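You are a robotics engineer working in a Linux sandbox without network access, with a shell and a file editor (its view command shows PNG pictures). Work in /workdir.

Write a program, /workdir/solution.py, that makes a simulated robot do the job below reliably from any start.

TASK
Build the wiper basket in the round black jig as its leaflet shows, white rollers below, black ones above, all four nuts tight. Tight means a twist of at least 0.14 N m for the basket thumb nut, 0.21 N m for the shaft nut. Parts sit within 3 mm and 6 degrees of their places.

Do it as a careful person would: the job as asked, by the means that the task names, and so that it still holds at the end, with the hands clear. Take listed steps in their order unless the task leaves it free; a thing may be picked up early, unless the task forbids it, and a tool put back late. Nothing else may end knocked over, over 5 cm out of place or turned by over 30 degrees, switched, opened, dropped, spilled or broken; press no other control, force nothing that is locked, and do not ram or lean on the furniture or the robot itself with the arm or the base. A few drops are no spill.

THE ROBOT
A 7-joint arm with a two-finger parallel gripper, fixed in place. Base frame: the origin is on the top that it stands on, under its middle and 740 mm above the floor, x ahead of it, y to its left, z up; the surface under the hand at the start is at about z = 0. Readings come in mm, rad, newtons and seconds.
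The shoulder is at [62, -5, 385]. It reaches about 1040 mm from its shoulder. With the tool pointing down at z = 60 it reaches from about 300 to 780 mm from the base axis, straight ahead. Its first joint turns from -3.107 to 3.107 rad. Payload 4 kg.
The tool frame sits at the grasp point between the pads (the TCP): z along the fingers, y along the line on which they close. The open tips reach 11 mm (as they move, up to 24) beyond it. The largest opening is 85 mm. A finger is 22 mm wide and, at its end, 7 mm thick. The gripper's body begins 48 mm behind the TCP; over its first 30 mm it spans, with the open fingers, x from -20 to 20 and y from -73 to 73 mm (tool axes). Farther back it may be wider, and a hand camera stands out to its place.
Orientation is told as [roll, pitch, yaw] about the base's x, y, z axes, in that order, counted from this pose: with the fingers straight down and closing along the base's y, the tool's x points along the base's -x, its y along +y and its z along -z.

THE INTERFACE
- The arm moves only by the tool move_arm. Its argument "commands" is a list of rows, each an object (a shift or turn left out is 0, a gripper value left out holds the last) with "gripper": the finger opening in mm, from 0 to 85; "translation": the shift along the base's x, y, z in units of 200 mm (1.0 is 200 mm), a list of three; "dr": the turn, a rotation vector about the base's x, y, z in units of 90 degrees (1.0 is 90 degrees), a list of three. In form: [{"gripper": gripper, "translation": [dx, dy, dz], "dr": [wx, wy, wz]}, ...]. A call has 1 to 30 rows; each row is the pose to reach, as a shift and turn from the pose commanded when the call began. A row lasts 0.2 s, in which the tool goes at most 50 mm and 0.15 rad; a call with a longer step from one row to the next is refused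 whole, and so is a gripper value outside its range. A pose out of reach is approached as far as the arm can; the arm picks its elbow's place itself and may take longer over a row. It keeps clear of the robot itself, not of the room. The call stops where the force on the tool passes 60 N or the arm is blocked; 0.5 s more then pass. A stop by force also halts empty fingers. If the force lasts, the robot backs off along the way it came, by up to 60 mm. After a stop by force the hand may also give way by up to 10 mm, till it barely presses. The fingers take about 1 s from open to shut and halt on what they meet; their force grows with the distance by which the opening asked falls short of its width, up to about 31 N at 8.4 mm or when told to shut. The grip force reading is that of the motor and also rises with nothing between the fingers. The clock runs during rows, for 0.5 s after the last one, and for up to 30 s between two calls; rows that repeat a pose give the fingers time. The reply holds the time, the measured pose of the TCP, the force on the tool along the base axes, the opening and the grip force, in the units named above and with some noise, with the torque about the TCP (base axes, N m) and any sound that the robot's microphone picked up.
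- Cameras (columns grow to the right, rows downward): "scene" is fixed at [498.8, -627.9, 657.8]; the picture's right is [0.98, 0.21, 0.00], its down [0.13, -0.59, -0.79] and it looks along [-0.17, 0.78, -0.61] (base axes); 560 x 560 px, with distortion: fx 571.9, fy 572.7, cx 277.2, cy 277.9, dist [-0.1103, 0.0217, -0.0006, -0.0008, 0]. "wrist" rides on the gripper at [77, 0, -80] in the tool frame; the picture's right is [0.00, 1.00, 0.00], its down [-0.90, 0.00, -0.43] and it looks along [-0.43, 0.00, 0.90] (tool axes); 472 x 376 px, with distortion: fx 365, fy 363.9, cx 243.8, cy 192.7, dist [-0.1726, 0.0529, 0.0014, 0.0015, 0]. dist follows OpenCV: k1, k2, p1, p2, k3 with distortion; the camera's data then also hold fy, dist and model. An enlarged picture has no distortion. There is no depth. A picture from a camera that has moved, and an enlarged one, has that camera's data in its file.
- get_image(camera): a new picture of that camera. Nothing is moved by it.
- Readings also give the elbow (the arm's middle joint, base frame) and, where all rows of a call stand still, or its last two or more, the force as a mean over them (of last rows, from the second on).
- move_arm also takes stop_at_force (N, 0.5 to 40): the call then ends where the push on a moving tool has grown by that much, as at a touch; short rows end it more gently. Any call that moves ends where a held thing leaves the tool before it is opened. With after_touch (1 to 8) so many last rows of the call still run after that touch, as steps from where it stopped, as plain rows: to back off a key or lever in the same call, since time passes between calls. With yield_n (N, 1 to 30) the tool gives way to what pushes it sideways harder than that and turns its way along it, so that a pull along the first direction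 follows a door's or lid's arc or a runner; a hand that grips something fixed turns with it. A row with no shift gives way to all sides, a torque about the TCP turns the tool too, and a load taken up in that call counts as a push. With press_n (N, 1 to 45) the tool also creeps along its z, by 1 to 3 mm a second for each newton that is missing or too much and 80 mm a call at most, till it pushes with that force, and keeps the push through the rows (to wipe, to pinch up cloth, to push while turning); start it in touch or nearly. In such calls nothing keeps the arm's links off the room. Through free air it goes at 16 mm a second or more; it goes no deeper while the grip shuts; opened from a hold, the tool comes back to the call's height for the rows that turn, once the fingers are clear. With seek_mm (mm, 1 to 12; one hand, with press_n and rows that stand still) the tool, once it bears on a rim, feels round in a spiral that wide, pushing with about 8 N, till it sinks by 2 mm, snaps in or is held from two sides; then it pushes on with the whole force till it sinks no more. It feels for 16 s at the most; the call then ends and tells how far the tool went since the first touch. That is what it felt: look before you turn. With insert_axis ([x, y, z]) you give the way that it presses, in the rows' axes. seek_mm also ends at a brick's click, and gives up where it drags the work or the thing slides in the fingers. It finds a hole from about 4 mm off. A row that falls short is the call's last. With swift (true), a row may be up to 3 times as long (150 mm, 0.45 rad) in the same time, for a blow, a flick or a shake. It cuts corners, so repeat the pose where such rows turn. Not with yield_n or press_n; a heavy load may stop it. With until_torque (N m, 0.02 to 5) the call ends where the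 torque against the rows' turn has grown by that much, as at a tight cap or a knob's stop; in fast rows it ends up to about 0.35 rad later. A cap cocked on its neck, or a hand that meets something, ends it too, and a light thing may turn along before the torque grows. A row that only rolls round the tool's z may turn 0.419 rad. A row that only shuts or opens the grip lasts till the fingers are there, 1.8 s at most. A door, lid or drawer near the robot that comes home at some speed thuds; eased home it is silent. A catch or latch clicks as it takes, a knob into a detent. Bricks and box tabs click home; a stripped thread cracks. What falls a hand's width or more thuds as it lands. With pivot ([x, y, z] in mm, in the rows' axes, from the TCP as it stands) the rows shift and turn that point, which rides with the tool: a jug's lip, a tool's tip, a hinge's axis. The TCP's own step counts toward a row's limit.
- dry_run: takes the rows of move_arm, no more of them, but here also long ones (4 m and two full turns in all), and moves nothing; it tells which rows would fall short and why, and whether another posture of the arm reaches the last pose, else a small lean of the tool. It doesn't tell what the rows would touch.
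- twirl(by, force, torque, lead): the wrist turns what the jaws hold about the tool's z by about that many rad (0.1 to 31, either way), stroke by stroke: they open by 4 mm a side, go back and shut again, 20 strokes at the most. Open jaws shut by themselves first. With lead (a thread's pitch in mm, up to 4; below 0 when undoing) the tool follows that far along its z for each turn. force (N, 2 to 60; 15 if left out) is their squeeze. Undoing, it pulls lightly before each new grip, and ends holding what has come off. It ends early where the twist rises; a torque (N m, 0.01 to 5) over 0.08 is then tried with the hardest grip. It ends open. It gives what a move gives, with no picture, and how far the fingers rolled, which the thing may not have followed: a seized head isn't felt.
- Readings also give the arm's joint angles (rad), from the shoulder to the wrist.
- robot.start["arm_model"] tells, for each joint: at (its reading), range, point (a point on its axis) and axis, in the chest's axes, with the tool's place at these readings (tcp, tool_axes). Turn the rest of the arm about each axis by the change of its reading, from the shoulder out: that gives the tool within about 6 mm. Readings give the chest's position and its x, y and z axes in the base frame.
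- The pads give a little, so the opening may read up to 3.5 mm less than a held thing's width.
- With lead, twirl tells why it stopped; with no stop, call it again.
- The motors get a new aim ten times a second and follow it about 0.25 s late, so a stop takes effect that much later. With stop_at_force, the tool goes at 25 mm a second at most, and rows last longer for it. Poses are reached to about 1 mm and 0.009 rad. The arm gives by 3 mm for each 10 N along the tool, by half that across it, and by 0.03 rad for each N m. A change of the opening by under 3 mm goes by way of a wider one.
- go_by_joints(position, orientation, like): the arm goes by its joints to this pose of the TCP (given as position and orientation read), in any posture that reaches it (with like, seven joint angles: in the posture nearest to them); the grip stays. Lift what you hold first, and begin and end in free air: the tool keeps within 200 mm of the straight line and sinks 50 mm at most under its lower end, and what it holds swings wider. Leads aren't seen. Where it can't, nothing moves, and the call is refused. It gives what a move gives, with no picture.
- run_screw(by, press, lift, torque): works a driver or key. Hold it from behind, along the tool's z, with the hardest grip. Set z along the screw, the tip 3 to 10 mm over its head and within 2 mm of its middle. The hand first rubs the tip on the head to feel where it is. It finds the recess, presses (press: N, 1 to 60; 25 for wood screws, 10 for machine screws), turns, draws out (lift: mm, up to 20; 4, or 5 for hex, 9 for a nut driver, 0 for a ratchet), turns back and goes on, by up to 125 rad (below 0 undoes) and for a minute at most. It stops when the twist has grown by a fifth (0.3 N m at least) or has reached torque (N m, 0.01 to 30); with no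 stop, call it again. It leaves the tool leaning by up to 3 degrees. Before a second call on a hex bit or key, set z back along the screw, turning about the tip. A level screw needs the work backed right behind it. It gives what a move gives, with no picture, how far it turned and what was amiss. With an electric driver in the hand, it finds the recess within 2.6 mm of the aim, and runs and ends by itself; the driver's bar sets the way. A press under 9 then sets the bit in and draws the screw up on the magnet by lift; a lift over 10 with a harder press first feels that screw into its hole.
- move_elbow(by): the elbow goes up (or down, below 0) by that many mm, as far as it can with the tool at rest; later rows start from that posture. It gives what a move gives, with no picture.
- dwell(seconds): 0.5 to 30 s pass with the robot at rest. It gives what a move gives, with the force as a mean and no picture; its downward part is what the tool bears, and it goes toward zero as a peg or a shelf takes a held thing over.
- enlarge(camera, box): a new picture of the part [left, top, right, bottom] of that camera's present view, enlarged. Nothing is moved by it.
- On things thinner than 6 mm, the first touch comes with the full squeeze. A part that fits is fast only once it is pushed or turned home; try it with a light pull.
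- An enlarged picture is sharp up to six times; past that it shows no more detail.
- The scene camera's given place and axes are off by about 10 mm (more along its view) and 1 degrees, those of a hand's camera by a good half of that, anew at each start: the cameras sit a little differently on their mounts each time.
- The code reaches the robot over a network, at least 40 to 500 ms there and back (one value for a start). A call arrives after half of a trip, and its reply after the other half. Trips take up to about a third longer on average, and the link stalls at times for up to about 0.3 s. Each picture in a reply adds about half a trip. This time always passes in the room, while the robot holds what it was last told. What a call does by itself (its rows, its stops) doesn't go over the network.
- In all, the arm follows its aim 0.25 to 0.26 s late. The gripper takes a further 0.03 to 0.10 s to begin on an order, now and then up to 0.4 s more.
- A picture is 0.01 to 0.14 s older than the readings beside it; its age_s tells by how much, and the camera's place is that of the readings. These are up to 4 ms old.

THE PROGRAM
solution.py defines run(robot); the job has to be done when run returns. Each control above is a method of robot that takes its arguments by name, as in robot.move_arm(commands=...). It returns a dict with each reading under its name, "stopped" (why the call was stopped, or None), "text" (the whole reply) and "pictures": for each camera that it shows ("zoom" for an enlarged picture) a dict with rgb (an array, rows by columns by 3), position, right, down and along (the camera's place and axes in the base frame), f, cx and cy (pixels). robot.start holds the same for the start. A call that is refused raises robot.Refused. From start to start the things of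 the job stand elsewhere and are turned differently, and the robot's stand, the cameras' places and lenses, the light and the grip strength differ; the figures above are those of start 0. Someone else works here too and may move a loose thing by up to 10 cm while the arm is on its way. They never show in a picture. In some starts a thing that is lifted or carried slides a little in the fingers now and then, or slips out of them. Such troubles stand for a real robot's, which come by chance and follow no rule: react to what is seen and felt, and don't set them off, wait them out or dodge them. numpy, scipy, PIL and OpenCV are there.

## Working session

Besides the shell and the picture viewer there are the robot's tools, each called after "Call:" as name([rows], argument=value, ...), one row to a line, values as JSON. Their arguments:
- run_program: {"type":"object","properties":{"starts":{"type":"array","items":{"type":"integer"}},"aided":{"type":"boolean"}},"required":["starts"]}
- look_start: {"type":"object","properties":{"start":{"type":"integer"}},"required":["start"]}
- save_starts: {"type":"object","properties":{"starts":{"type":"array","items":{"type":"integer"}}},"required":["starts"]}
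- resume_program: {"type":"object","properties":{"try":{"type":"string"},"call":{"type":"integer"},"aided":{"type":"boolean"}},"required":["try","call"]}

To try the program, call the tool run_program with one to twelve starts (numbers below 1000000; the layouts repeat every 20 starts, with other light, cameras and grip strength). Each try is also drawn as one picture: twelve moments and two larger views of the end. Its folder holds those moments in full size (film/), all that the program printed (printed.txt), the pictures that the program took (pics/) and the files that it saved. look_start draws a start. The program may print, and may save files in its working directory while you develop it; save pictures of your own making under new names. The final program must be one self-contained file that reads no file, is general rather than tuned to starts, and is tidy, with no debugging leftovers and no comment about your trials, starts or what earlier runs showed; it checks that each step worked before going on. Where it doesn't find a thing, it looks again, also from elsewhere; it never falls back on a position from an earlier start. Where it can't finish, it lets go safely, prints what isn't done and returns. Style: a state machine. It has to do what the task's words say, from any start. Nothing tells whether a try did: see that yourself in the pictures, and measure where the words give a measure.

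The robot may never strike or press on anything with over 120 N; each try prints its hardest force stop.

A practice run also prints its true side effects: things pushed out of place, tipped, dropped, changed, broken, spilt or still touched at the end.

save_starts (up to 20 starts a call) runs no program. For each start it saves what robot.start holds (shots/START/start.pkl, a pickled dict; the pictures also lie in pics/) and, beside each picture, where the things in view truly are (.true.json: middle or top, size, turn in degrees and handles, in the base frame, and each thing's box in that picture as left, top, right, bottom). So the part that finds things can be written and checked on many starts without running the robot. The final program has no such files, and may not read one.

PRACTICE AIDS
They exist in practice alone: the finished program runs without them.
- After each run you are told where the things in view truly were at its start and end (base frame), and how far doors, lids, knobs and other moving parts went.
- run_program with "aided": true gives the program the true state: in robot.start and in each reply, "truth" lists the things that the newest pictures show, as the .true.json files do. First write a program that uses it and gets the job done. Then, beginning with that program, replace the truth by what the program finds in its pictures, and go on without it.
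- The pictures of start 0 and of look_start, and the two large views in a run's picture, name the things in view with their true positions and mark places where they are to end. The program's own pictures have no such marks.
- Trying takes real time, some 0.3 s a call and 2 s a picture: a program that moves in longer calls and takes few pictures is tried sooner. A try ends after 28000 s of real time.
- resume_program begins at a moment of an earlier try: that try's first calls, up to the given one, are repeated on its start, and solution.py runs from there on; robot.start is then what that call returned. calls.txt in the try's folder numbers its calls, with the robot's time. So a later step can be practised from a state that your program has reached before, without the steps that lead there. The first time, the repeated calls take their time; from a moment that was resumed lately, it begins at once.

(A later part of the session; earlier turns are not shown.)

```bash
cd /workdir && cat src/p3_arm.py src/p4_plan.py
```

```text
# ---------------------------------------------------------------- moving the arm

class Setback(Exception):
    """A step did not work, but may on another try."""


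class Arm:
    """Moves the tool to poses in the base frame, and keeps the newest readings."""
    UPPER_ARM, FOREARM, HAND = 420.8, 314.3, 309.5
    STRETCH = (245.0, 722.0)        # usable distances of the wrist's centre from the shoulder
    MOST_BEND = 1.9                 # of the wrist
    MOST_TWIST = 2.3                # from the attitude that has the camera on the side away from the base

    def __init__(self, robot):
        self.robot = robot
        self.reading = robot.start
        self.aim = self.pose
        joints = robot.start["arm_model"]["point"]
        self.shoulder = np.array(robot.start["chest position"]) + at_height(joints[0], joints[1][2])

    @property
    def pose(self):
        axes = Rotation.from_euler("xyz", self.reading["orientation"]).as_matrix() @ TOOL_DOWN
        return Pose(np.array(self.reading["position"], float), axes)

    @property
    def opening(self):
        return self.reading["grip_width"]

    def azimuth(self, point):
        return bearing(point - self.shoulder)

    def coordinates(self, pose):
        """Azimuth, radius, height, twist, and the tilt as a rotation vector that turns with the azimuth."""
        azimuth = self.azimuth(pose.position)
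        axis = np.cross(-UP, pose.axes[:, 2])
        tilt = axis / max(np.linalg.norm(axis), 1e-9) * (np.pi - pose.lean)
        twist = wrap(bearing((turn(-tilt) @ pose.axes)[:, 0]) - azimuth)
        return np.array([azimuth, level_distance(pose.position, self.shoulder), pose.position[2], twist,
                         *(turn(-UP * azimuth) @ tilt)[:2]])

    def pose_at(self, azimuth, radius, z, twist=0.0, tilt_x=0.0, tilt_y=0.0):
        axes = turn(UP * azimuth) @ turn([tilt_x, tilt_y, 0]) @ turn(UP * (np.pi + twist)) @ TOOL_DOWN
        return Pose(at_height(self.shoulder + radius * heading(azimuth), z), axes)

    def twist(self, pose):
        return abs(self.coordinates(pose)[3])

    def stretch(self, pose):
        return np.linalg.norm(pose.apply(-self.HAND * UP) - self.shoulder)

    def within_reach(self, pose):
        """Whether the arm gets there with its elbow up."""
        stretch = self.stretch(pose)
        if not self.STRETCH[0] < stretch < self.STRETCH[1]:
            return False
        line = pose.apply(-self.HAND * UP) - self.shoulder
        droop = np.arccos((self.FOREARM ** 2 + stretch ** 2 - self.UPPER_ARM ** 2) / (2 * self.FOREARM * stretch))
        forearm = turn(droop * heading(bearing(line) + np.pi / 2)) @ line / stretch
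        return forearm @ pose.axes[:, 2] > np.cos(self.MOST_BEND) and self.twist(pose) < self.MOST_TWIST

    def route(self, goal, stride=35.0):
        """Poses from the present aim to the goal that swing round the base and unwind the wrist."""
        here = self.coordinates(self.aim)
        last_joint = self.reading["joint angles"][6]
        here[3] = last_joint + wrap(here[3] - last_joint)
        change = self.coordinates(goal) - here
        length = np.linalg.norm([change[0] * (here[1] + max(change[1], 0)), change[1], change[2]])
        angle = abs(change[0] + change[3]) + np.linalg.norm(change[4:]) + abs(change[0]) * np.linalg.norm(here[4:])
        count = int(max(length / stride, angle / 0.135)) + 1
        return [self.pose_at(*here + change * k / count) for k in range(1, count + 1)]

    def rows(self, poses):
        return [{"translation": ((pose.position - self.aim.position) / 200).tolist(),
                 "dr": (turn_vector(pose.axes @ self.aim.axes.T) / (np.pi / 2)).tolist()} for pose in poses]

    def can_get_to(self, pose, rise):
        """Asks the robot whether it could come down on the pose from above."""
        way = self.route(pose.shifted(UP * rise))
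        way = way[::-(len(way) // 12 + 1)][::-1]
        return not self.robot.dry_run(commands=self.rows(way + [pose])).get("would fall short")

    def follow(self, waypoints, stride=45.0, opening=None, **options):
        """Runs through the poses in steps no longer than stride; False if the arm stopped or fell short."""
        poses = []
        for last, pose in zip([self.aim] + waypoints, waypoints):
            count = int(np.linalg.norm(pose.position - last.position) / stride) + 1
            poses += [pose.shifted((last.position - pose.position) * k / count) for k in reversed(range(count))]
        while poses:
            turned = [angle_between(pose, self.aim) for pose in poses[:30]]
            count = next((k for k, angle in enumerate(turned) if angle > 2.8), len(turned))
            rows = [row if opening is None else {**row, "gripper": float(opening)} for row in self.rows(poses[:count])]
            self.reading = self.robot.move_arm(commands=rows, **options)
            self.aim, poses = poses[count - 1], poses[count:]
            astray = (np.linalg.norm(self.pose.position - self.aim.position) > 10
                      or angle_between(self.pose, self.aim) > 0.06)
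            if self.reading["stopped"] or astray:
                self.aim = self.pose
                return False
        return True

    def pass_through(self, waypoints, stride=45.0, opening=None):
        """Runs through the poses and comes to rest at the last."""
        if not self.follow(waypoints + waypoints[-1:], stride, opening):
            raise Setback(f"the arm did not get there ({self.reading['stopped'] or 'out of reach'})")
        if np.linalg.norm(self.pose.position - self.aim.position) > 4:
            self.aim = self.pose

    def move(self, goal, stride=35.0, opening=None):
        self.pass_through(self.route(goal, stride), opening=opening)

    def rise_to(self, z, stride=30.0):
        if z > self.aim.position[2]:
            self.pass_through([self.aim.raised_to(z)], stride)

    def lower(self, z, force):
        """Goes straight down until the TCP is at z or the push has grown by force; tells how far above z it is."""
        start = self.aim
        if not self.follow([start.shifted(UP * (z - self.pose.position[2]))], 4.0, stop_at_force=force):
            self.aim = start.raised_to(self.pose.position[2])
        return self.pose.position[2] - z

    def settle(self, target, tolerance=0.45):
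        """Trims the aim until the measured pose is the target."""
        for _ in range(6):
            shift = target.position - self.pose.position
            rotation = turn_vector(target.axes @ self.pose.axes.T)
            if np.linalg.norm(shift[:2]) < tolerance and abs(shift[2]) < 1.0 and np.linalg.norm(rotation) < 0.008:
                break
            self.pass_through([self.aim.nudged(0.7 * np.r_[shift, rotation])])

    def raise_elbow(self):
        """Brings the elbow back up once turns of the wrist have swung it to the side."""
        side = heading(self.azimuth(self.pose.apply(-self.HAND * UP)) + np.pi / 2)
        if abs((self.reading["elbow"] - self.shoulder) @ side) > 70:
            self.reading = self.robot.move_elbow(by=400)

    def grip(self, opening):
        self.follow([self.aim], opening=opening)

    def twirl(self, by, pitch, torque=None):
        """Turns a nut stroke by stroke; tells how far along its thread that was, and why it ended if early."""
        limit = {"torque": torque} if torque else {}
        self.reading = self.robot.twirl(by=by, lead=float(np.copysign(pitch, by)), **limit)
        self.aim = self.pose
        return abs(self.reading["fingers rolled"]) / (2 * np.pi) * pitch, self.reading["stopped"] or ""


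class Eye:
    """The hand camera; once calibrated, its views have their true places and their colours sorted."""

    def __init__(self, robot, arm):
        self.robot, self.arm = robot, arm
        self.on_tool = arm.pose.inverse() @ View(robot.start["pictures"]["wrist"]).camera
        self.mount = self.bench_colour = None

    def look(self):
        view = View(self.robot.get_image(camera="wrist")["pictures"]["wrist"])
        view.tool = view.camera @ self.on_tool.inverse()
        if self.mount is None:
            view.mask_hand(self.arm.opening, 6)
        else:
            self.correct(view)
            view.mask_hand(self.arm.opening, 0.7)
        return view

    def correct(self, view):
        view.camera = view.camera @ self.mount
        view.sort_colours(self.bench_colour)

    def calibrate(self, views, sightings):
        """Calibrates on the jig, corrects the views that were taken before, and returns the jig."""
        mount, jig = calibrate(views, sightings)
        if jig.score < 0.5:
            raise Setback("the views of the jig do not agree")
        self.mount, self.bench_colour = mount, bench_colour(views, jig.pose.position)
        for view in views:
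            self.correct(view)
        return jig


# ---------------------------------------------------------------- parts in the hand

def gripping(thing, direction, pitch, width, tips):
    """The tool pose that has a resting part between the pads, with the fingertips so high over its lowest point.

    The camera is on the side of the direction, and a pitch above 0 points the fingers that way.
    """
    _, _, bottom, top, _ = thing.shape.cylinders[0]
    point = thing.pose.apply(UP * (tips + 8 if thing.upright else (bottom + top) / 2))
    axes = turn(UP * direction) @ turn([0, -pitch, 0]) @ turn(UP * np.pi) @ TOOL_DOWN
    tool = Pose(point - axes @ pad_point(width), axes)
    lowest_tip = tool.apply([[side * 11, 0, finger_reach(width)] for side in (-1, 1)])[:, 2].min()
    floor = thing.pose.position[2] if thing.upright else thing.surface[:, 2].min()
    return tool.shifted(UP * max(floor + tips - lowest_tip, 0))


def pinched(thing, tool, width):
    """The part in the tool frame once the pads have shut on it: in their middle, and square to them."""
    shape, pose, pad = thing.shape, tool.inverse() @ thing.pose, Pose(pad_point(width))
    axis = pose.axes[:, 2]
    square = axis * ([0, 1, 0] if abs(axis[1]) > 0.7 else [1, 0, 1])
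    pose = pad.nudged(np.r_[0, 0, 0, np.cross(axis, square / np.linalg.norm(square))]) @ pad.inverse() @ pose
    if shape in TUBES and pose.lean < LYING:       # of its two like ends, the one nearer the palm is called the top
        pose = pose @ Pose(UP * shape.height, turn([0, np.pi, 0]))
    return squared_up(Thing(shape, pose.shifted(-Thing(shape, pose).middle * [0, 1, 0])))


def squared_up(held):
    """A round part is spun so that it tips over about the tool's y, or about its x if it is held by its ends."""
    if held.shape.star:
        return held
    across = held.pose.axes[0 if abs(held.pose.axes[1, 2]) > 0.7 else 1]
    return Thing(held.shape, held.pose @ standing(np.zeros(3), bearing(across) - np.pi / 2), held.score)


def measure_in_hand(held, view, on_bench):
    """The held part's pose in the tool frame as the view shows it.

    One view tells depth poorly. But a part that still rests on the bench is at a known height, and
    one that hangs between the pads can only have slid down or swung.
    """
    pad = Pose(pad_point(held.shape.grip[0]))
    down = -view.tool.axes[2] * [1, 0, 1]
    down /= np.linalg.norm(down)
    across = np.cross([0, 1, 0], down)
    spread = (1.5, 0.5, 0.15, 0.01, 0.02, 0.04) if on_bench else (0.15, 0.3, 1.0, 0.01, 0.03, 0.02)

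    def in_hand(values):
        aside, y, slide, roll, pitch, spin = values
        moved = pad.nudged(np.r_[aside * across + slide * down + [0, y, 0], roll, pitch, 0])
        return moved @ pad.inverse() @ held.pose @ standing(np.zeros(3), spin)

    def fit(start):
        change, support = fit_edges(held.shape, [view], lambda values, _: view.tool @ in_hand(start + values),
                                    spread, (3, 2, 1.2, 0.8))
        return Thing(held.shape, in_hand(start + change), support)

    unit = np.eye(6)
    starts = [aside * unit[0] for aside in (-3, 3)] if on_bench else [slide * unit[2] for slide in (-3, 3, 6, 10)]
    starts += [pitch * unit[4] for pitch in (-0.3, -0.12, 0.12, 0.3)]
    starts += [spin * unit[5] for spin in (-0.2, -0.08, 0.08, 0.2) if held.shape.star]
    best, rival = fit(np.zeros(6)), max(map(fit, starts), key=lambda thing: thing.score)
    return squared_up(rival if rival.score > best.score + 0.06 else best)


# ---------------------------------------------------------------- planning

RELEASE_ROOM = 10.0         # by which the fingers open to let a part go


@dataclass
class Option:
    """A tool pose at which a part could be gripped or let go."""
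    tool: Pose
    cost: float
    width: float            # of the part between the pads
    room: float             # by which the open fingers are wider than that
    part: Pose = None       # the part's pose, where it is let go
    then: Pose = None       # the tool pose from which it would be taken up again

    @property
    def opening(self):
        return self.width + self.room

    @property
    def tools(self):
        return [self.tool, self.then] if self.then else [self.tool]


class Planner:
    """Chooses tool poses that the arm can reach and that keep the hand clear of other things."""
    AMPLE = 20.0            # more clearance than this is worth nothing
    MOST_TILT = 1.0         # of the tool from straight down
    BODY = np.vstack([box_points(low, high, np.inf) for low, high in hand_boxes(FULLY_OPEN)[8:]])

    def __init__(self, arm, bench):
        self.arm, self.bench = arm, bench
        self.failed = []    # tool poses with which the present step went wrong

    def feasible(self, tool, rise):
        """Whether the arm reaches the pose and one above it, and the hand stays off the bench."""
        return (np.pi - tool.lean < self.MOST_TILT and tool.apply(self.BODY)[:, 2].min() > 8
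                and self.arm.within_reach(tool) and self.arm.within_reach(tool.shifted(UP * rise)))

    def strain(self, tool):
        """The cost of coming near the arm's limits, or near a pose that has failed."""
        slack = self.arm.stretch(tool) - self.arm.STRETCH[0]
        repeats = sum(level_distance(tool.position, other.position) < 30 and angle_between(tool, other) < 0.45
                      for other in self.failed)
        return 3 * self.arm.twist(tool) + max(25 - slack, 0) + 10 * max(9 - slack, 0) + 25 * repeats

    def crowding(self, tool, opening, solids, clutter):
        """The cost of coming near other things on the way down to the pose; a part must not be touched at all."""
        gap = min(hand_gap(tool.shifted(UP * rise), opening, solids, self.AMPLE) for rise in (0, 25, 50, 80))
        if gap < 0.5:
            return np.inf
        gap = hand_gap(tool, opening, clutter, gap)
        return self.AMPLE - gap + 4 * max(5 - gap, 0) + 10 * max(-gap, 0)

    def best(self, options, solids, rise):
        """The cheapest of the options that the robot can get to, or None."""
        if not options:
            return None
        queue = [(option.cost + self.strain(option.tool), k, False) for k, option in enumerate(options)
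                 if all(self.feasible(tool, rise) for tool in option.tools)]
        heapq.heapify(queue)
        clutter = self.bench.clutter_points([option.tool.position for option in options])
        refusals = 0
        while queue and refusals < 25:
            cost, k, complete = heapq.heappop(queue)
            if not complete:
                cost += sum(self.crowding(tool, options[k].opening, solids, clutter) for tool in options[k].tools)
                if cost < np.inf:
                    heapq.heappush(queue, (cost, k, True))
            elif self.arm.can_get_to(options[k].tool, rise):
                return options[k]
            else:
                refusals += 1
        return None

    def rests(self, held, spot, turns):
        """The ways in which the held part could rest on the spot, upright ones first: lean, part and tool."""
        for lean in held.shape.leans:
            for side, k in product((1, -1) if lean == LYING else (1,), range(turns)):
                part = standing(spot, 2 * np.pi * k / turns) @ resting(held.shape, side * lean)
                yield lean, part, part @ held.pose.inverse()

    def least_lean(self, held, spot):
        """How near to upright the held part could be set down on the spot."""
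        return next((lean for lean, _, tool in self.rests(held, spot, 12)
                     if self.feasible(tool, 20) and self.arm.stretch(tool) > self.arm.STRETCH[0] + 12), np.inf)

    def grasp(self, thing, seat=None):
        """How to take a part up: from straight above if it stands, else at a slant with which it can be righted.

        Where other things bar that slant, any grip will do that brings it out into the open.
        """
        shape, pose = thing.shape, thing.pose
        all_round = self.arm.azimuth(pose.position) + np.arange(-11, 12) * np.pi / 15
        along, slants = bearing(pose.axes[:, 2]) + np.array([0, np.pi]), 0.06 * np.arange(-16, 17)
        if thing.upright:
            ways = list(product(all_round, slants[6::2], shape.grip[:1], shape.grip[1:]))
        elif pose.lean > 2.8:
            ways = list(product(all_round, slants, shape.grip[:1], [2]))
        else:
            ways = list(product(along, slants, shape.grip[:1], [2, 9]))
            if abs(pose.lean - LYING) < 0.35:
                ways += product(along + np.pi / 2, slants, [shape.height], [2, 9])
        if seat is None or not thing.upright:
            seat = at_height(self.arm.shoulder + 450 * heading(0.0), 0)
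        leans, options = {}, []
        for direction, pitch, width, tips in ways:
            tool = gripping(thing, direction, pitch, width, tips)
            held = pinched(thing, tool, width)
            attitude = tuple(held.pose.axes[:, 2].round(2))
            if attitude not in leans:
                leans[attitude] = self.least_lean(held, seat)
            lean = leans[attitude]
            if thing.upright:
                cost = 50 * abs(pitch) + 15 * (abs(pitch) > 0.01) + 100 * (lean > 0)
                cost += shape.star * 15 * abs(wrap(direction - pose.yaw, THIRD / 2))
            else:
                cost = 120 * lean + 50 * abs(abs(pitch) - abs(pose.lean - lean) / 2) + 4 * tips
            options += [Option(tool, cost + 30 - 1.5 * room, width, room) for room in (18, 9) if cost < np.inf]
        rods = thing.surface[(np.linalg.norm(SURFACE[shape][:, :2], axis=1) > 30) & (shape is CAGE)]
        return self.best(options, np.vstack([self.bench.solids(but=thing), rods]), 70)

    def fitting(self, held, step):
        """Where to let go of the held part: on its seat, or as little above it as the palm allows."""
        seat, width, solids = self.bench.seat(step), held.shape.grip[0], self.bench.solids()
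        yaws = np.arange(0, 2 * np.pi - 0.01, THIRD if held.shape.star else np.pi / 12)
        options = []
        if step.pitch:
            outward = heading(self.arm.azimuth(seat.position) + np.pi / 2)
            for yaw, lean in product(yaws, (0, 0.015, 0.03, 0.05)):
                part = (seat @ standing(np.zeros(3), yaw)).nudged(np.r_[0, 0, 0, lean * outward])
                options.append(Option(part @ held.pose.inverse(), 1500 * lean, width, RELEASE_ROOM, part))
        else:
            for yaw in yaws:
                for drop in np.arange(0, step.gates[-1] - step.seat - 5, 2.0):
                    part = seat @ standing(UP * drop, yaw)
                    tool = part @ held.pose.inverse()
                    if self.arm.within_reach(tool) and hand_gap(tool, width + RELEASE_ROOM, solids, 3.0) == 3.0:
                        options.append(Option(tool, 2 * drop, width, RELEASE_ROOM, part))
                        break
        return self.best(options, solids, min(step.gates[0] - step.seat + 30, 120))

    def parking(self, held, width):
        """Where to set the held part down: upright if that can be, else so that it can be righted from there."""
        shape, grid = held.shape, self.bench.grid
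        room = ndimage.distance_transform_edt(self.bench.heights() == 0)[::3, ::3] * grid.step - shape.radius
        spots = grid.points(0)[::3, ::3]
        radius = np.linalg.norm((spots - self.arm.shoulder)[..., :2], axis=2)
        cost = 0.15 * np.linalg.norm((spots - self.arm.pose.position)[..., :2], axis=2) - np.minimum(room, 55)
        cost[(room < 20) | (radius < 320) | (radius > 640)] = np.inf
        options = []
        for _ in range(16):
            cell = np.unravel_index(np.argmin(cost), cost.shape)
            if np.isinf(cost[cell]):
                break
            for lean, part, tool in self.rests(held, spots[cell], 24):
                then = gripping(Thing(shape, part), bearing(-part.axes[:, 2]), 0.9, shape.grip[0], 2) if lean else None
                options.append(Option(tool, cost[cell] + 300 * lean, width, RELEASE_ROOM, part, then))
            cost[np.linalg.norm(spots - spots[cell], axis=2) < 65] = np.inf
        return self.best(options, self.bench.solids(), 70)
```

```bash
cd /workdir && cat src/p5_job.py
```

```text
# ---------------------------------------------------------------- the job

class State(Enum):
    LOCATE_JIG = auto()
    SURVEY = auto()
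    CHOOSE = auto()
    APPROACH = auto()
    GRASP = auto()
    JUDGE_GRIP = auto()
    SET_DOWN = auto()
    ALIGN = auto()
    INSERT = auto()
    TIGHTEN = auto()
    CONFIRM = auto()
    TAKE_OFF = auto()
    RECOVER = auto()
    GIVE_UP = auto()
    WITHDRAW = auto()
    DONE = auto()


class Job:
    """The state machine. Each state is the method of its name; it returns the next state or raises Setback."""
    SURVEY_HEIGHT = 330.0
    MOST_SETBACKS = 16          # these three hold for one step of the leaflet
    MOST_PICKS = 18
    MOST_SURVEYS = 9

    def __init__(self, robot):
        self.robot = robot
        self.arm = Arm(robot)
        self.eye = Eye(robot, self.arm)
        self.bench = self.planner = None
        self.target = None      # the loose part that the hand is after
        self.held = None        # the part between the fingers, in the tool frame
        self.width = 0.0        # of that part between the pads
        self.park = False       # whether it has to be set down on the bench rather than fitted
        self.plan = None
        self.tries = Counter()

    def run(self):
        state = State.LOCATE_JIG
        while state is not State.DONE:
            try:
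                state = getattr(self, state.name.lower())()
            except (Setback, self.robot.Refused, ValueError) as setback:
                print(f"{state.name.lower()}: {setback}")
                self.tries["setback"] += 1
                if state in (State.GIVE_UP, State.WITHDRAW):
                    state = State.WITHDRAW if state is State.GIVE_UP else State.DONE
                else:
                    state = State.RECOVER if self.tries["setback"] < self.MOST_SETBACKS else State.GIVE_UP
        undone = [step.shape.name for step in self.steps_left]
        print("Not done: " + ", ".join(undone) if undone else "The basket is built and all four nuts are tight.")

    @property
    def steps_left(self):
        return LEAFLET[len(self.bench.fitted) if self.bench else 0:]

    @property
    def step(self):
        return self.steps_left[0]

    # ------------------------------------------------------------ shared moves

    def lifted(self, poses, opening=None):
        """The poses, each raised as far as the hand and what it holds need to clear all things below."""
        skyline, body = self.bench.skyline(), hand_points(max(self.arm.opening, opening or 0))
        if self.held:
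            body = np.vstack([body, self.held.surface[::5]])
        return [pose.shifted(UP * max((skyline[self.bench.grid.cells(points)] - points[:, 2]).max(), 0))
                for pose in poses for points in [pose.apply(body)]]

    def travel(self, goal, opening=None):
        """Goes to the goal over all that is in the way; a held part is carried no higher than need be."""
        arm = self.arm
        way = [arm.aim] + arm.route(goal, 25.0 if self.held else 35.0)
        if self.held:
            way[1:-1] = [pose.raised_to(min(arm.aim.position[2], goal.position[2])) for pose in way[1:-1]]
        z = np.array([pose.position[2] for pose in self.lifted(way, opening)])
        z = np.minimum(np.maximum.accumulate(z), np.maximum.accumulate(z[::-1])[::-1])
        way = [pose.raised_to(height) for pose, height in zip(way, ndimage.maximum_filter1d(z, 3))]
        arm.pass_through(way[:1] + way + [goal], 30.0 if self.held else 45.0, opening)

    def look_from(self, pose, opening=FULLY_OPEN):
        if self.bench:
            self.travel(self.lifted([pose], opening)[0], opening)
        else:
            self.arm.rise_to(pose.position[2])
            self.arm.move(pose, opening=opening)
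        if self.arm.twist(pose) < 0.5 and opening == FULLY_OPEN:
            self.arm.raise_elbow()
        return self.eye.look()

    def look_round(self, jig, round_number):
        """Views of the bench near the base and farther out; each round stands a little elsewhere."""
        arm = self.arm
        spread = 1.0 + 0.2 * (round_number % 3)
        middle = arm.azimuth(jig) + 0.2 * (round_number % 2)
        radius = 400 + 50 * (round_number % 2)
        stations = [(offset, radius, 0.17) for offset in (-0.9, -0.45, 0, 0.45, 0.9)]
        stations += [(offset, 460, 0.85 - 0.15 * (round_number % 2)) for offset in (0.5, 0.15, -0.2, -0.55)]
        azimuths = np.clip([middle + spread * offset for offset, _, _ in stations], -1.6, 1.5)
        return [self.look_from(arm.pose_at(azimuth, radius, self.SURVEY_HEIGHT, tilt_y=-tilt))
                for azimuth, (_, radius, tilt) in zip(azimuths, stations)]

    def over(self, point, z, twist=0.0):
        radius = np.clip(level_distance(point, self.arm.shoulder), 270, 640)
        return self.arm.pose_at(self.arm.azimuth(point), radius, z, twist)

    def look_closely(self, thing, tool):
        """The loose part's pose as seen from just behind the tool pose, or else from other sides."""
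        others = [other for other in self.bench.fitted + self.bench.loose if other is not thing]
        opening = min(thing.shape.grip[0] + 40, FULLY_OPEN - 1)
        close_by = tool.shifted(UP * 20 - 90 * tool.axes[:, 2])
        stations = [close_by] + [self.over(thing.middle, close_by.position[2] + 40, twist) for twist in (-1.3, 1.3)]
        for station in self.lifted(stations, opening):
            if self.arm.within_reach(station):
                seen = examine(thing.shape, thing.pose, [self.look_from(station, opening)], self.bench.jig, others)
                if seen.score > max(0.55 * thing.score, 0.3):
                    return seen.pose
        self.bench.doubt(thing)
        raise Setback(f"the {thing.shape.name} is not where it was")

    @property
    def slipped(self):
        return self.held is not None and self.arm.opening < self.width - 6

    def check_grip(self):
        if self.slipped:
            raise Setback(f"the {self.held.shape.name} has slipped out of the fingers")

    def look_at_held(self, on_bench=False):
        self.check_grip()
        view = self.eye.look()
        self.held = measure_in_hand(self.held, view, on_bench)
        return view

    def let_go(self):
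        """Opens the fingers a little and draws the hand up off the part."""
        self.held = None
        self.arm.grip(self.width + RELEASE_ROOM)
        self.arm.rise_to(self.arm.pose.position[2] + 30, stride=12.0)

    def tool_for(self, height):
        """The tool pose that puts the held part's foot at this height on its way to the seat."""
        seat, part = self.bench.seat(self.step), self.plan.part
        if self.held.shape.star:
            part = standing(part.position, seat.yaw + THIRD * round((part.yaw - seat.yaw) / THIRD))
        return Pose(seat.position + UP * (height - self.step.seat), part.axes) @ self.held.pose.inverse()

    def held_height(self):
        return self.bench.cage.local((self.arm.pose @ self.held.pose).position)[2]

    def lower_held(self, height, force):
        """Lowers the held part's foot to the height; tells how far above it the foot is."""
        return self.arm.lower(self.arm.pose.position[2] + height - self.held_height(), force)

    def step_done(self, pose):
        print(f"fitted: {self.step.shape.name}")
        self.bench.fitted.append(Thing(self.step.shape, pose))
        self.planner.failed.clear()
        self.tries.clear()
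        return State.CHOOSE

    # ------------------------------------------------------------ states

    def locate_jig(self):
        """Finds the jig, calibrates the hand camera on it and takes stock of the parts."""
        arm, attempt = self.arm, self.tries["setback"]
        if attempt:
            view = self.look_from(arm.pose_at((-0.6, 0.3, 1.2)[attempt % 3], 420, self.SURVEY_HEIGHT, tilt_y=-0.45))
            view = View(self.robot.get_image(camera="scene")["pictures"]["scene"]) if attempt < 3 else view
        else:
            view = View(self.robot.start["pictures"]["scene"])
        middle = spot_jig(view, arm.shoulder + 250 * heading(0.0), 650)
        sightings = []
        for z, twist in ((self.SURVEY_HEIGHT, 0), (185, -1.3), (185, 0), (185, 1.3)):
            if middle is not None:
                view = self.look_from(self.over(middle, z, twist))
                middle = spot_jig(view, middle, 60)
            if middle is None:
                raise Setback("the jig is not in view")
            sightings.append((view, fit_jig(view, middle)))
        arm.rise_to(self.SURVEY_HEIGHT)
        views = [view for view, _ in sightings] + self.look_round(middle, 0)
        self.bench = Bench(self.eye.calibrate(views, sightings))
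        self.planner = Planner(arm, self.bench)
        self.bench.take_stock(views)
        return State.CHOOSE

    def survey(self):
        """Looks for the loose parts anew."""
        if self.tries["survey"] == self.MOST_SURVEYS:
            print(f"no {self.step.shape.name} is to be had")
            return State.GIVE_UP
        jig, round_number = self.bench.jig.pose.position, self.tries["survey"]
        self.tries["survey"] += 1
        views = self.look_round(jig, round_number)
        views += [self.look_from(self.over(jig, 260, twist + 0.3 * (round_number % 3 - 1))) for twist in (-1.8, 0, 1.8)]
        self.bench.take_stock(views, max(0.42 - 0.03 * round_number, 0.3), self.step.shape)
        return State.CHOOSE

    def choose(self):
        """Chooses the next part; what stands on the jig or lies beside it is cleared away before the cage goes in."""
        if not self.steps_left:
            return State.WITHDRAW
        bench, jig = self.bench, self.bench.jig.pose.position
        in_the_way = [thing for thing in bench.loose if not bench.fitted and thing.shape is not CAGE
                      and np.linalg.norm((thing.surface - jig)[:, :2], axis=1).min()
                      < JIG_RADIUS + (-5 if thing.upright else 50)]
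        choice = in_the_way or [thing for thing in bench.loose if thing.shape is self.step.shape]
        if bench.outdated or not choice:
            return State.SURVEY
        self.park = bool(in_the_way)
        self.target = min(choice, key=lambda thing: level_distance(thing.middle, jig) + 500 * (not thing.upright)
                          + 600 * bench.doubts(thing))
        return State.APPROACH if self.tries["pick"] < self.MOST_PICKS else State.GIVE_UP

    def approach(self):
        """Looks at the part from close by, since it may have been moved."""
        thing, bench = self.target, self.bench
        seat = None if self.park or self.step.pitch else bench.seat(self.step).position
        self.plan = self.planner.grasp(thing, seat)
        if self.plan is None:
            bench.doubt(thing)
            raise Setback(f"the {thing.shape.name} cannot be gripped where it is")
        thing.pose = self.look_closely(thing, self.plan.tool)
        self.plan = self.planner.grasp(thing, seat) or self.plan
        return State.GRASP

    def grasp(self):
        arm, thing, plan = self.arm, self.target, self.plan
        self.tries["pick"] += 1
        z = plan.tool.position[2]
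        clear = z + 45 if thing.shape is CAGE else max(thing.surface[:, 2].max() + 30, z + 25)
        self.travel(plan.tool.raised_to(clear), plan.opening)
        if plan.room < 15:
            arm.settle(plan.tool.raised_to(clear), 1.0)
        if arm.lower(z, 8) > 4:
            self.bench.doubt(thing)
            raise Setback(f"the hand met something on its way down to the {thing.shape.name}")
        arm.settle(plan.tool, 1.0)
        arm.grip(0)
        found = arm.opening
        if abs(found - plan.width) > 4:
            arm.grip(min(max(plan.opening, found + RELEASE_ROOM), FULLY_OPEN))
            self.bench.doubt(thing)
            raise Setback(f"the fingers shut to {found:.0f} mm, not on the {thing.shape.name}")
        self.held, self.width = pinched(thing, arm.pose, plan.width), plan.width
        self.bench.loose.remove(thing)
        self.look_at_held(on_bench=True)
        arm.rise_to(z + 25, stride=8.0)
        return State.JUDGE_GRIP

    def judge_grip(self):
        """Tells whether the part can be fitted as it sits in the fingers."""
        self.check_grip()
        slant = np.pi - self.held.pose.lean
        suitable = slant < (0.05 if self.step.pitch else 0.4) or self.held.shape is CAGE
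        self.plan = self.planner.fitting(self.held, self.step) if suitable and not self.park else None
        return State.ALIGN if self.plan else State.SET_DOWN

    def set_down(self):
        """Sets the part down on a free spot, to be gripped anew when its turn comes."""
        arm, bench, shape = self.arm, self.bench, self.held.shape
        plan = self.plan = self.planner.parking(self.held, self.width)
        if plan is None:
            raise Setback(f"there is no room to set the {shape.name} down")
        self.travel(plan.tool.shifted(UP * 35))
        self.look_at_held()
        tool = plan.part @ self.held.pose.inverse()
        arm.move(tool.shifted(UP * 18), 10.0)
        arm.settle(tool.shifted(UP * 18), 2.0)
        if arm.lower(tool.position[2] - 3, 3) > 14:
            np.maximum.at(bench.clutter, bench.grid.cells(Thing(shape, plan.part).surface), 30)
            raise Setback("something lies on the spot")
        self.check_grip()
        place = at_height((arm.pose @ self.held.pose).position, plan.part.position[2])
        bench.loose.append(Thing(shape, Pose(place, plan.part.axes), 0.6))
        self.let_go()
        return State.CHOOSE

    def align(self):
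        """Brings the part over its rod and measures both in one picture, so that the camera's errors cancel."""
        arm, bench, step = self.arm, self.bench, self.step
        self.travel(self.tool_for(step.gates[0] + 32))
        view = self.look_at_held()
        if bench.fitted:
            others = bench.fitted[1:] + [Thing(self.held.shape, view.tool @ self.held.pose)]
            cage = fit_pose(CAGE, bench.cage, [view], (0.6, 0.6, 0, 0, 0, 0.01), (1.5, 1.0, 0.8), others)
            if cage.score > 0.35:
                bench.fitted[0] = cage
        target = self.tool_for(step.gates[0] + 4)
        misses = self.tries["miss"]
        if misses > 2:
            target = target.nudged(np.r_[(0.5 + 0.1 * misses) * heading(2.4 * misses),
                                         0, 0, 0.015 * step.shape.star * (-1) ** misses])
        arm.move(target, 10.0)
        arm.settle(target)
        self.check_grip()
        return State.INSERT

    def insert(self):
        """Lowers the part over its rod, by feel; a nut only sinks in as far as the start of its thread."""
        step = self.step
        if step.pitch:
            self.lower_held(step.gates[0] - 7, 5)
            self.look_at_held()
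        else:
            depth = self.bench.cage.local(self.plan.part.position)[2]
            for force in (6, 9, 12):
                if self.lower_held(depth, force) < 3:
                    break
            self.check_grip()
        if self.held_height() > step.gates[-1] - (1.5 if step.pitch else 5.0):
            self.tries["miss"] += 1
            self.park = self.tries["miss"] % 2 == 0
            raise Setback(f"the {step.shape.name} stopped {self.held_height() - step.seat:.0f} mm above its seat")
        if step.pitch:
            return State.TIGHTEN
        self.let_go()
        return State.CONFIRM

    def tighten(self):
        """Runs the nut down; it is tight if the wrist feels the torque after the whole length of the thread."""
        arm, step, self.held = self.arm, self.step, None
        run, ending = 0.0, ""
        for _ in range(7):
            further, ending = arm.twirl(31, step.pitch, step.torque)
            run += further
            if "torque asked for" in ending or "on nothing" in ending:
                break
        arm.grip(self.width + RELEASE_ROOM + 4)
        if "torque asked for" not in ending or run < step.gates[0] - step.seat - 5.5:
            print(f"the {step.shape.name} is not tight after {run:.1f} mm of thread")
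            return State.CONFIRM
        arm.rise_to(arm.pose.position[2] + 70, stride=15.0)
        arm.move(self.over(arm.pose.position, arm.aim.position[2]))
        arm.raise_elbow()
        return self.step_done(self.bench.seat(step))

    def confirm(self):
        """Looks from two sides whether the part is on its rod, and down on its seat."""
        arm, bench, step = self.arm, self.bench, self.step
        seat = bench.seat(step)
        arm.rise_to(max(seat.position[2] + step.shape.height + 85, JIG_TOP + SHAFT_TOP + 45))
        views = [self.eye.look()]
        twist = -0.9 if abs(wrap(arm.coordinates(arm.aim)[3] + 0.9)) > 1.0 else 0.9
        arm.move(self.over(seat.position, arm.aim.position[2] + 10, twist))
        arm.raise_elbow()
        views.append(self.eye.look())
        fits = [fit_pose(step.shape, seat.shifted(UP * above), views, (0.6, 0.6, 1.0, 0.005, 0.005, 0.01),
                         (1.5, 1.0, 1.0), bench.fitted) for above in np.arange(0, step.gates[0] - step.seat + 1, 4.0)]
        part = max(fits, key=lambda thing: thing.score + 0.1 * (thing is fits[0]))
        above = part.pose.position[2] - seat.position[2]
        if part.score < 0.35:
            bench.outdated = True
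            raise Setback(f"the {step.shape.name} is not on its rod")
        if above > 3 or step.pitch:
            print(f"the {step.shape.name} sits {above:.0f} mm above its seat")
            self.target = part
            return State.TAKE_OFF
        return self.step_done(standing(at_height(part.pose.position, seat.position[2]), part.pose.yaw))

    def take_off(self):
        """Takes a part that did not reach its seat off its rod again."""
        arm, step, thing = self.arm, self.step, self.target
        self.tries["miss"] += 1
        self.park = bool(step.pitch)
        if not step.pitch:
            self.bench.loose.append(thing)
            return State.APPROACH
        width, tips = step.shape.grip
        tool = self.over(thing.pose.position, thing.pose.position[2] + tips + finger_reach(width))
        self.travel(tool.shifted(UP * 30), width + RELEASE_ROOM)
        arm.lower(tool.position[2], 6)
        arm.settle(tool)
        for _ in range(5):
            if arm.twirl(-31, step.pitch)[1]:
                break
        arm.grip(0)
        self.held, self.width = pinched(thing, tool, width), width
        arm.rise_to(arm.pose.position[2] + 25, stride=5.0)
        return State.JUDGE_GRIP

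    def recover(self):
        """Draws the hand straight up and goes on from what it holds."""
        arm, bench = self.arm, self.bench
        if bench is None:
            return State.LOCATE_JIG
        if not self.steps_left:
            return State.WITHDRAW
        fell_on_rod = self.slipped and level_distance(arm.pose.position, bench.seat(self.step).position) < 8
        if self.slipped:
            print(f"the {self.held.shape.name} has fallen")
            self.held, bench.outdated = None, True
            arm.grip(self.width + RELEASE_ROOM)
        elif self.plan:
            self.planner.failed.append(self.plan.tool)
        self.plan = None
        arm.follow(self.lifted([arm.aim]), 12.0)
        arm.raise_elbow()
        if self.held:
            self.look_at_held()
            return State.JUDGE_GRIP
        return State.CONFIRM if fell_on_rod and not self.park else State.CHOOSE

    def give_up(self):
        """Puts down what is still held: on a free spot, or else on whatever is below it."""
        if self.held and not self.slipped:
            try:
                self.set_down()
            except (Setback, self.robot.Refused, ValueError):
                self.arm.lower(self.arm.pose.position[2] - (self.arm.pose.apply(self.held.surface))[:, 2].min(), 3)
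        if self.held:
            self.let_go()
        return State.WITHDRAW

    def withdraw(self):
        if self.bench:
            self.travel(self.over(self.bench.jig.pose.position, self.SURVEY_HEIGHT))
        return State.DONE


def run(robot):
    Job(robot).run()
```

```bash
cd /workdir && cat dev/diag.py dev/modes.py dev/ed.py dev/brief.sh dev/t7.py dev/lib.py; head -c 600 dev/starts.py; ls runs
```

```text
import pickle, time, sys, traceback
np.set_printoptions(precision=2,suppress=True,linewidth=200)
class Spy:
    def __init__(s,robot): s.r=robot; s.start=robot.start; s.Refused=robot.Refused; s.n=0; s.pics=0; s.truth=robot.start.get('truth'); s.t=0; s.maxf=0
    def __getattr__(s,name):
        def f(**kw):
            r=getattr(s.r,name)(**kw); s.n+=1
            if name=='get_image': s.pics+=1; s.truth=r.get('truth')
            s.t=r.get('time',s.t)
            if name=='dry_run':
                if r.get('would fall short'): print('      dry',str(r['would fall short'])[-150:])
            elif name=='move_elbow': print('      elbow',r['elbow'],r['joint angles'],r['position'],r['stopped'])
            elif name=='twirl': print('      twirl',r['fingers rolled'],r['position'],r['contact_force'],r['wrist_torque'],r['grip_width'],r['stopped'],[l for l in r['text'].split('\n') if 'sound' in l])
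            elif name=='move_arm' and ('stop_at_force' in kw or r['stopped'] or 'sound' in r['text'] or 'reach' in r['text'] or np.linalg.norm(r['contact_force'])>8):
                extra=[l for l in r['text'].split('\n') if 'sound' in l or 'reach' in l]
                print('      move',kw.get('stop_at_force'),r['position'],r['contact_force'],r['grip_width'],(r['stopped'] or '')[:50],extra)
            return r
        return f
def run(robot):
    spy=Spy(robot); job=Job(spy); t0=time.time(); views=[]; marks=[]; stocks=[]
    start=min(STARTS,key=lambda k:np.linalg.norm(np.array(STARTS[k])-robot.start['position'][:2]))
    mode=dict(DEFAULT)
    if np.linalg.norm(np.array(STARTS[start])-robot.start['position'][:2])<0.6: mode.update(MODES.get(start,{}))
    print('mode',start,mode); drops=dict(mode.get('drops',{}))
    look=job.eye.look
    def look2():
        v=look(); views.append(dict(n=spy.pics,call=spy.n,image=v.image.astype(np.uint8),cam=(v.camera.position,v.camera.axes),cal=job.eye.mount is not None,tool=(v.tool.position,v.tool.axes),w=job.arm.opening,truth=spy.truth)); return v
    job.eye.look=look2
    if mode.get('quick'):
        def tighten():
            arm,step,job.held=job.arm,job.step,None
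            if 'nothing' in arm.twirl(3,step.pitch)[1]:
                arm.grip(job.width+14); return State.CONFIRM
            arm.grip(job.width+14); arm.rise_to(arm.pose.position[2]+70,15.0); arm.move(job.over(arm.pose.position,arm.aim.position[2])); arm.raise_elbow()
            return job.step_done(job.bench.seat(step).shifted(UP*6.5))
        job.tighten=tighten
    align=job.align
    def align2():
        k=len(job.bench.fitted)
        if k in drops:
            r,a=drops.pop(k); arm=job.arm; goal=job.tool_for(job.step.gates[0]+45); c=job.bench.cage
            part=(goal@job.held.pose).position; goal=goal.shifted(at_height(c.position+r*heading(c.yaw+a)-part,0))
            job.travel(goal.shifted(30*heading(c.yaw+a+1.0)))
            arm.follow([goal,goal.shifted(-20*heading(c.yaw+a+1.0))],10.0,opening=job.width+12); arm.grip(0)
            raise Setback('dropped on purpose')
        return align()
    job.align=align2
    choose=job.choose
    def choose2():
        return State.WITHDRAW if len(job.bench.fitted)>=mode.get('stop',99) else choose()
    job.choose=choose2
    def truth_near(t):
        T=[x for x in (spy.truth or []) if t.shape.name.split()[-1] in x['name'] and t.shape.name.split()[0] in x['name']]
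        return min(([x['centre'],x['tilt']] for x in T),key=lambda x:np.linalg.norm(x[0]-t.middle),default='')
    def wrapstate(name):
        f=getattr(job,name)
        def g():
            print(f'[{spy.t:.0f}s real {time.time()-t0:.0f} call {spy.n} pic {spy.pics}] {name}')
            try: r=f()
            except ValueError: traceback.print_exc(file=sys.stdout); raise
            if name in('locate_jig','survey') and job.bench:
                print('   ',' | '.join('%s %.2f %s%s'%(x.shape.name[:7],x.score,x.middle.round().astype(int),' lean%.2f'%x.pose.lean if x.pose.lean>.06 else '') for x in job.bench.loose[::-1]))
                stocks.append(dict(pic=spy.pics,clutter=job.bench.clutter.astype(np.uint16),loose=[(x.shape.name,x.pose.position,x.pose.axes,x.score) for x in job.bench.loose],fitted=[(x.shape.name,x.pose.position,x.pose.axes) for x in job.bench.fitted]))
            if name=='choose' and job.target is not None and r is State.APPROACH: print('   ',job.target.shape.name,job.target.middle,'lean %.2f'%job.target.pose.lean,'clearing' if job.park else '')
            if name in('approach','judge_grip','set_down') and job.plan: 
                c=job.arm.coordinates(job.plan.tool); print('    plan r %.0f z %.1f twist %.2f tilt %.2f %.2f cost %.0f w %.0f+%.0f'%(c[1],c[2],c[3],c[4],c[5],job.plan.cost,job.plan.width,job.plan.room),'lean %.2f'%job.plan.part.lean if name=='set_down' else '',truth_near(job.target) if name=='approach' else '')
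            if name in('grasp','recover','align','insert') and job.held: print('    held',job.held.pose.position,'axis',job.held.pose.axes[:,2]*100,'%.2f'%job.held.score,'w',job.arm.opening,'h %.1f'%(job.held_height()-job.step.gates[0]) if name=='insert' else '')
            if name=='align' and job.bench.fitted: c=job.bench.fitted[0]; print('    cage',(c.pose.position-job.bench.jig.pose.position)[:2],'%.3f %.2f'%(wrap(c.pose.yaw-job.bench.jig.pose.yaw,THIRD),c.score))
            marks.append((name,spy.pics,spy.n))
            return r
        setattr(job,name,g)
    for st in State:
        if st is not State.DONE: wrapstate(st.name.lower())
    global examine
    ex=examine
    def ex2(shape,pose,vs,*a):
        t=ex(shape,pose,vs,*a)
        if len(vs)==1 and sys._getframe(1).f_code.co_name=='look_closely': print('    examine %.2f'%t.score,t.pose.position-pose.position)
        return t
    examine=ex2
    def audit():
        arm,bench=job.arm,job.bench
        for step in [x for x in LEAFLET if x.pitch]:
            seat=bench.seat(step); w,tips=step.shape.grip
            out=bearing(seat.position-bench.cage.position) if step.shape is THUMB_NUT else arm.azimuth(seat.position)
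            tw=wrap(out-arm.azimuth(seat.position),np.pi)
            tool=job.over(seat.position,seat.position[2]+tips+finger_reach(w)+1,tw)
            job.travel(tool.shifted(UP*45),w+10); arm.lower(tool.position[2],6); arm.settle(tool); arm.grip(0)
            y0=arm.pose.yaw; row=[]
            for k in range(14):
                arm.follow([arm.aim.nudged(np.r_[0,0,0,0,0,-0.012])]*3)
                tq=arm.reading['wrist_torque'][2]; row.append('%.3f:%.2f'%(wrap(arm.pose.yaw-y0),tq))
                if abs(tq)>step.torque*1.25: break
            print('audit',step.shape.name,arm.opening,' '.join(row))
            arm.grip(w+10); arm.rise_to(arm.pose.position[2]+50,12)
    try:
        job.run()
        if mode.get('audit') and not job.steps_left: audit()
    finally:
        print('\n'*3000)
        m=job.eye.mount
        pickle.dump(dict(views=views,marks=marks,stocks=stocks,mount=m and (m.position,m.axes),bench=job.eye.bench_colour,jig=job.bench and (job.bench.jig.pose.position,job.bench.jig.pose.axes),truth=robot.start.get('truth')),open('log.pkl','wb'))
DEFAULT=dict(quick=True)
MODES={4:dict(drops={2:(70,1.0),7:(30,1.0),11:(40,3.1),14:(10,0)})}
def sub(path, old, new):
    path='/workdir/'+path
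    s=open(path).read()
    assert s.count(old)==1,(path,old,s.count(old))
    open(path,'w').write(s.replace(old,new))
def between(path, start, end, new):
    path='/workdir/'+path
    s=open(path).read()
    assert s.count(start)==1,(path,start,s.count(start))
    i=s.index(start); j=s.index(end,i+1) if end else len(s)
    open(path,'w').write(s[:i]+new+s[j:])
#!/bin/sh
# setbacks and milestones of a run
grep -v '^\s*$' $1/printed.txt | awk '/^\[/{t=$1" "$4" "$5" "$6" "$7} /^[a-zA-Z]/{print t, $0}' | cut -c1-${2:-170}
exec(open('dev/lib.py').read())
def getview(D,n):
    v=[v for v in D['views'] if v['n']==n][0]
    S=pickle.load(open('shots/%s/start.pkl'%D['start'],'rb'))['pictures']['wrist']
    V=View(dict(S,rgb=v['image'])); V.image=v['image'].astype(np.float32)
    V.camera=Pose(*v['cam']); V.tool=Pose(*v['tool'])
    if not v['cal']: V.camera=V.camera@Pose(*D['mount'])
    V.mask_hand(v['w'],0.7); V.sort_colours(D['bench']); V.truth=v['truth']; V.w=v['w']
    return V
def getrun(run):
    D=pickle.load(open(run+'/log.pkl','rb')); D['start']=int(run.split('start')[1].strip('/')); return D
import pickle, json, glob, time, sys
for f in sorted(glob.glob('/workdir/src/p[1-5]*.py')): exec(compile(open(f).read(),f,'exec'))
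np.set_printoptions(precision=3,suppress=True,linewidth=170)
def draw(view,things,im=None,s=1):
    if im is None: im=cv2.resize(view.image.clip(0,255).astype(np.uint8),None,fx=s,fy=s,interpolation=cv2.INTER_CUBIC)
    for t in things:
        p,_=outline(t.shape,t.pose.local(view.eye))
        for u in view.project(t.pose.apply(p)):
            u=(u+.5)*s-.5
            if 0<=u[0]<im.shape[1]-1 and 0<=u[1]<im.shape[0]-1: im[int(round(u[1])),int(round(u[0]))]=(0,255,0) if s>1 else (255,0,255)
            if s>1: cv2.circle(im,(int(round(u[0])),int(round(u[1]))),1,(255,0,255),-1)
    return im
def tile(ims,cols,out='/workdir/pics/a.png'):
    h=max(i.shape[0] for i in ims); w=max(i.shape[1] for i in ims); rows=-(-len(ims)//cols)
    M=np.zeros((rows*h,cols*w,3),np.uint8)
    for k,i in enumerate(ims):
        if i.ndim==2: i=np.dstack([i]*3)
        M[k//cols*h:k//cols*h+i.shape[0],k%cols*w:k%cols*w+i.shape[1]]=i
    cv2.imwrite(out,M[...,::-1])
NAMES={'rod cage':CAGE,'steel spider':SPIDER,'white wiper roller':WHITE_ROLLER,'black wiper roller':BLACK_ROLLER,'spacer tube':SPACER,'spreader dish':DISH,'basket thumb nut':THUMB_NUT,'shaft nut':SHAFT_NUT}
def true_things(T):
    out=[]
    for t in T:
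        s=NAMES.get(t['name'])
        if s is None: continue
        c=np.array(t['centre'],float); yaw=np.radians(t['yaw'])
        if s.star: yaw+=np.pi/2; c=c-12*heading(yaw)
        th=Thing(s,standing(c-UP*s.height/2,yaw)); th.tilt=t['tilt']; out.append(th)
    return out
def load(run):
    D=pickle.load(open(run+'/log.pkl','rb')); V=[]
    for l in D['log']:
        v=View(l['pic']); v.tool=Pose(l['pos'],l['axes']); v.mask_hand(l['w'],5); v.tag=l['tag']; V.append(v)
    return D,V
def prep(run):
    D,V=load(run); J=[v for v in V if v.tag=='jig'][:4]
    if J:
        S=[(v,fit_jig(v,spot_jig(v,D['jig'],60))) for v in J]
    else:
        S=[(v,fit_jig(v,spot_jig(v,D['jig'],60))) for v in V[2:3]]
    V=[v for v in V if v.tag!='jig']+J
    m,j=calibrate(V,S)
    for v in V: v.camera=v.camera@m
    return D,V,j,m
STARTS={0: [540.4, -56.8], 1: [511.5, 183.4], 2: [-27.6, 459.0], 3: [555.7, -42.5], 4: [551.9, -88.2], 5: [400.6, 235.5], 6: [444.4, -352.6], 7: [420.2, 146.8], 8: [477.9, -46.0], 9: [497.0, -219.2], 10: [313.0, 409.7], 11: [485.7, 108.2], 12: [287.3, 461.4], 13: [484.4, -246.1], 14: [492.9, -228.5], 15: [236.2, 382.6], 16: [379.5, 389.2], 17: [507.3, -195.7], 18: [512.6, 55.1], 19: [541.1, -49.7]}
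002_start19
003_start19
004_start19
005_start19
006_start19
007_start19
008_start19
009_start0
009_start1
009_start2
009_start3
010_start19
011_start19
012_start0
012_start1
012_start19
012_start2
014_start0
015_start0
016_start0
016_start1
017_start2
017_start4
```

```bash
cd /workdir && grep -v '^\s*$' runs/017_start4/printed.txt | head -60 | cut -c1-260
```

```text
mode 4 {'quick': True, 'drops': {2: (70, 1.0), 7: (30, 1.0), 11: (40, 3.1), 14: (10, 0)}}
[0s real 0 call 0 pic 0] locate_jig
    black r 0.52 [527 324  25] | black r 0.62 [467 263  25] | black r 0.64 [352 227  25] | shaft n 0.74 [604 337  13] | white r 0.78 [363 -30  25] | rod cag 0.78 [918 321  77] | white r 0.84 [663  66  25] | white r 0.86 [623 229  33] | spider 0.88 [704 388   9
[41s real 107 call 29 pic 13] choose
    white roller [623.12 228.65  33.26] lean 0.00 clearing
[41s real 107 call 29 pic 13] approach
    examine 0.78 [-0.24 -0.48  0.01]
    plan r 607 z 64.8 twist 0.00 tilt 0.00 0.00 cost 3 w 24+18  [[623.0, 229.0, 33.0], 0]
[76s real 124 call 33 pic 14] grasp
      move 8 [622.6, 227.5, 63.2] [0.7, 0.3, 0.7] 42.2  []
    held [-0.56  0.07 56.63] axis [  -0.15    0.28 -100.  ] 0.87 w 24.1 
[86s real 130 call 39 pic 15] judge_grip
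[86s real 130 call 39 pic 15] set_down
      move 3 [456.0, 183.2, 56.9] [-0.7, 0.2, 0.7] 24.1 stopped in row 6: the force on the tool changed by []
    plan r 436 z 56.6 twist 0.09 tilt -0.00 0.00 cost -29 w 24+10 lean 0.00 
[96s real 140 call 46 pic 16] choose
    rod cage [918.26 320.67  77.07] lean 0.00 
[96s real 140 call 46 pic 16] approach
    examine 0.64 [-0.22 -0.25 -0.01]
    plan r 906 z 141.3 twist 0.21 tilt 0.15 -0.70 cost 56 w 12+18  [[916.0, 332.0, 77.0], 0]
[100s real 144 call 50 pic 17] grasp
      move 8 [909.2, 314.2, 141.2] [0.2, 0.0, 0.3] 29.7  []
grasp: the arm did not get there (out of reach)
[110s real 152 call 55 pic 18] recover
      move None [890.3, 312.6, 152.2] [-0.3, -0.1, -4.0] 11.9 stopped in row 6: the arm was blocked; the command []
      elbow [455.5, 104.6, 483.3] [0.278, 1.337, -0.082, 0.515, -0.185, 0.703, 0.386] [888.3, 313.0, 146.3] None
    held [-85.34   0.37 113.45] axis [ 65.3   -0.08 -75.74] 0.79 w 11.9 
[115s real 158 call 58 pic 19] judge_grip
    plan r 594 z 149.6 twist -0.29 tilt -0.20 -0.68 cost 0 w 12+10  
[115s real 159 call 59 pic 19] align
    held [-83.85   0.3  115.51] axis [ 63.8   -0.02 -77.01] 0.82 w 11.9 
[128s real 171 call 67 pic 20] insert
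      move 6 [606.7, 233.2, 150.2] [0.1, -0.8, -4.9] 11.9  []
[132s real 174 call 70 pic 20] confirm
fitted: rod cage
[137s real 180 call 74 pic 22] choose
    white roller [455.44 182.52  25.  ] lean 0.00 
[137s real 180 call 74 pic 22] approach
    examine 0.67 [ 0.63  0.16 -0.01]
    plan r 436 z 56.5 twist 0.42 tilt 0.00 0.00 cost 3 w 24+18  [[456.0, 183.0, 25.0], 0]
[142s real 186 call 78 pic 23] grasp
      move 8 [456.1, 183.8, 58.0] [-0.5, 0.3, -0.4] 42.7  []
    held [-0.95  0.07 57.1 ] axis [  -0.59    0.25 -100.  ] 0.81 w 23.2 
[152s real 194 call 84 pic 24] judge_grip
    plan r 624 z 92.1 twist -0.33 tilt -0.00 0.01 cost 44 w 24+10  
[152s real 197 call 85 pic 24] align
    held [-0.85  0.14 57.07] axis [  -0.82    0.19 -100.  ] 0.90 w 23.2 
    cage [0.02 0.38] -0.006 0.82
[164s real 209 call 92 pic 25] insert
      move 6 [650.7, 199.8, 91.8] [-1.2, 0.0, -1.1] 23.2  []
[173s real 215 call 95 pic 25] confirm
fitted: white roller
[177s real 222 call 99 pic 27] choose
    white roller [662.74  65.8   25.15] lean 0.01 
[177s real 222 call 99 pic 27] approach
    examine 0.69 [-0.27  0.23 -0.  ]
    plan r 606 z 56.7 twist -0.00 tilt 0.00 0.00 cost 3 w 24+18  [[663.0, 66.0, 25.0], 0]
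[183s real 229 call 103 pic 28] grasp
      move 8 [662.0, 66.2, 56.0] [0.3, 0.3, 0.1] 42.7  []
    held [-0.62  0.35 56.15] axis [  -0.18   -0.32 -100.  ] 0.81 w 23.5 
```

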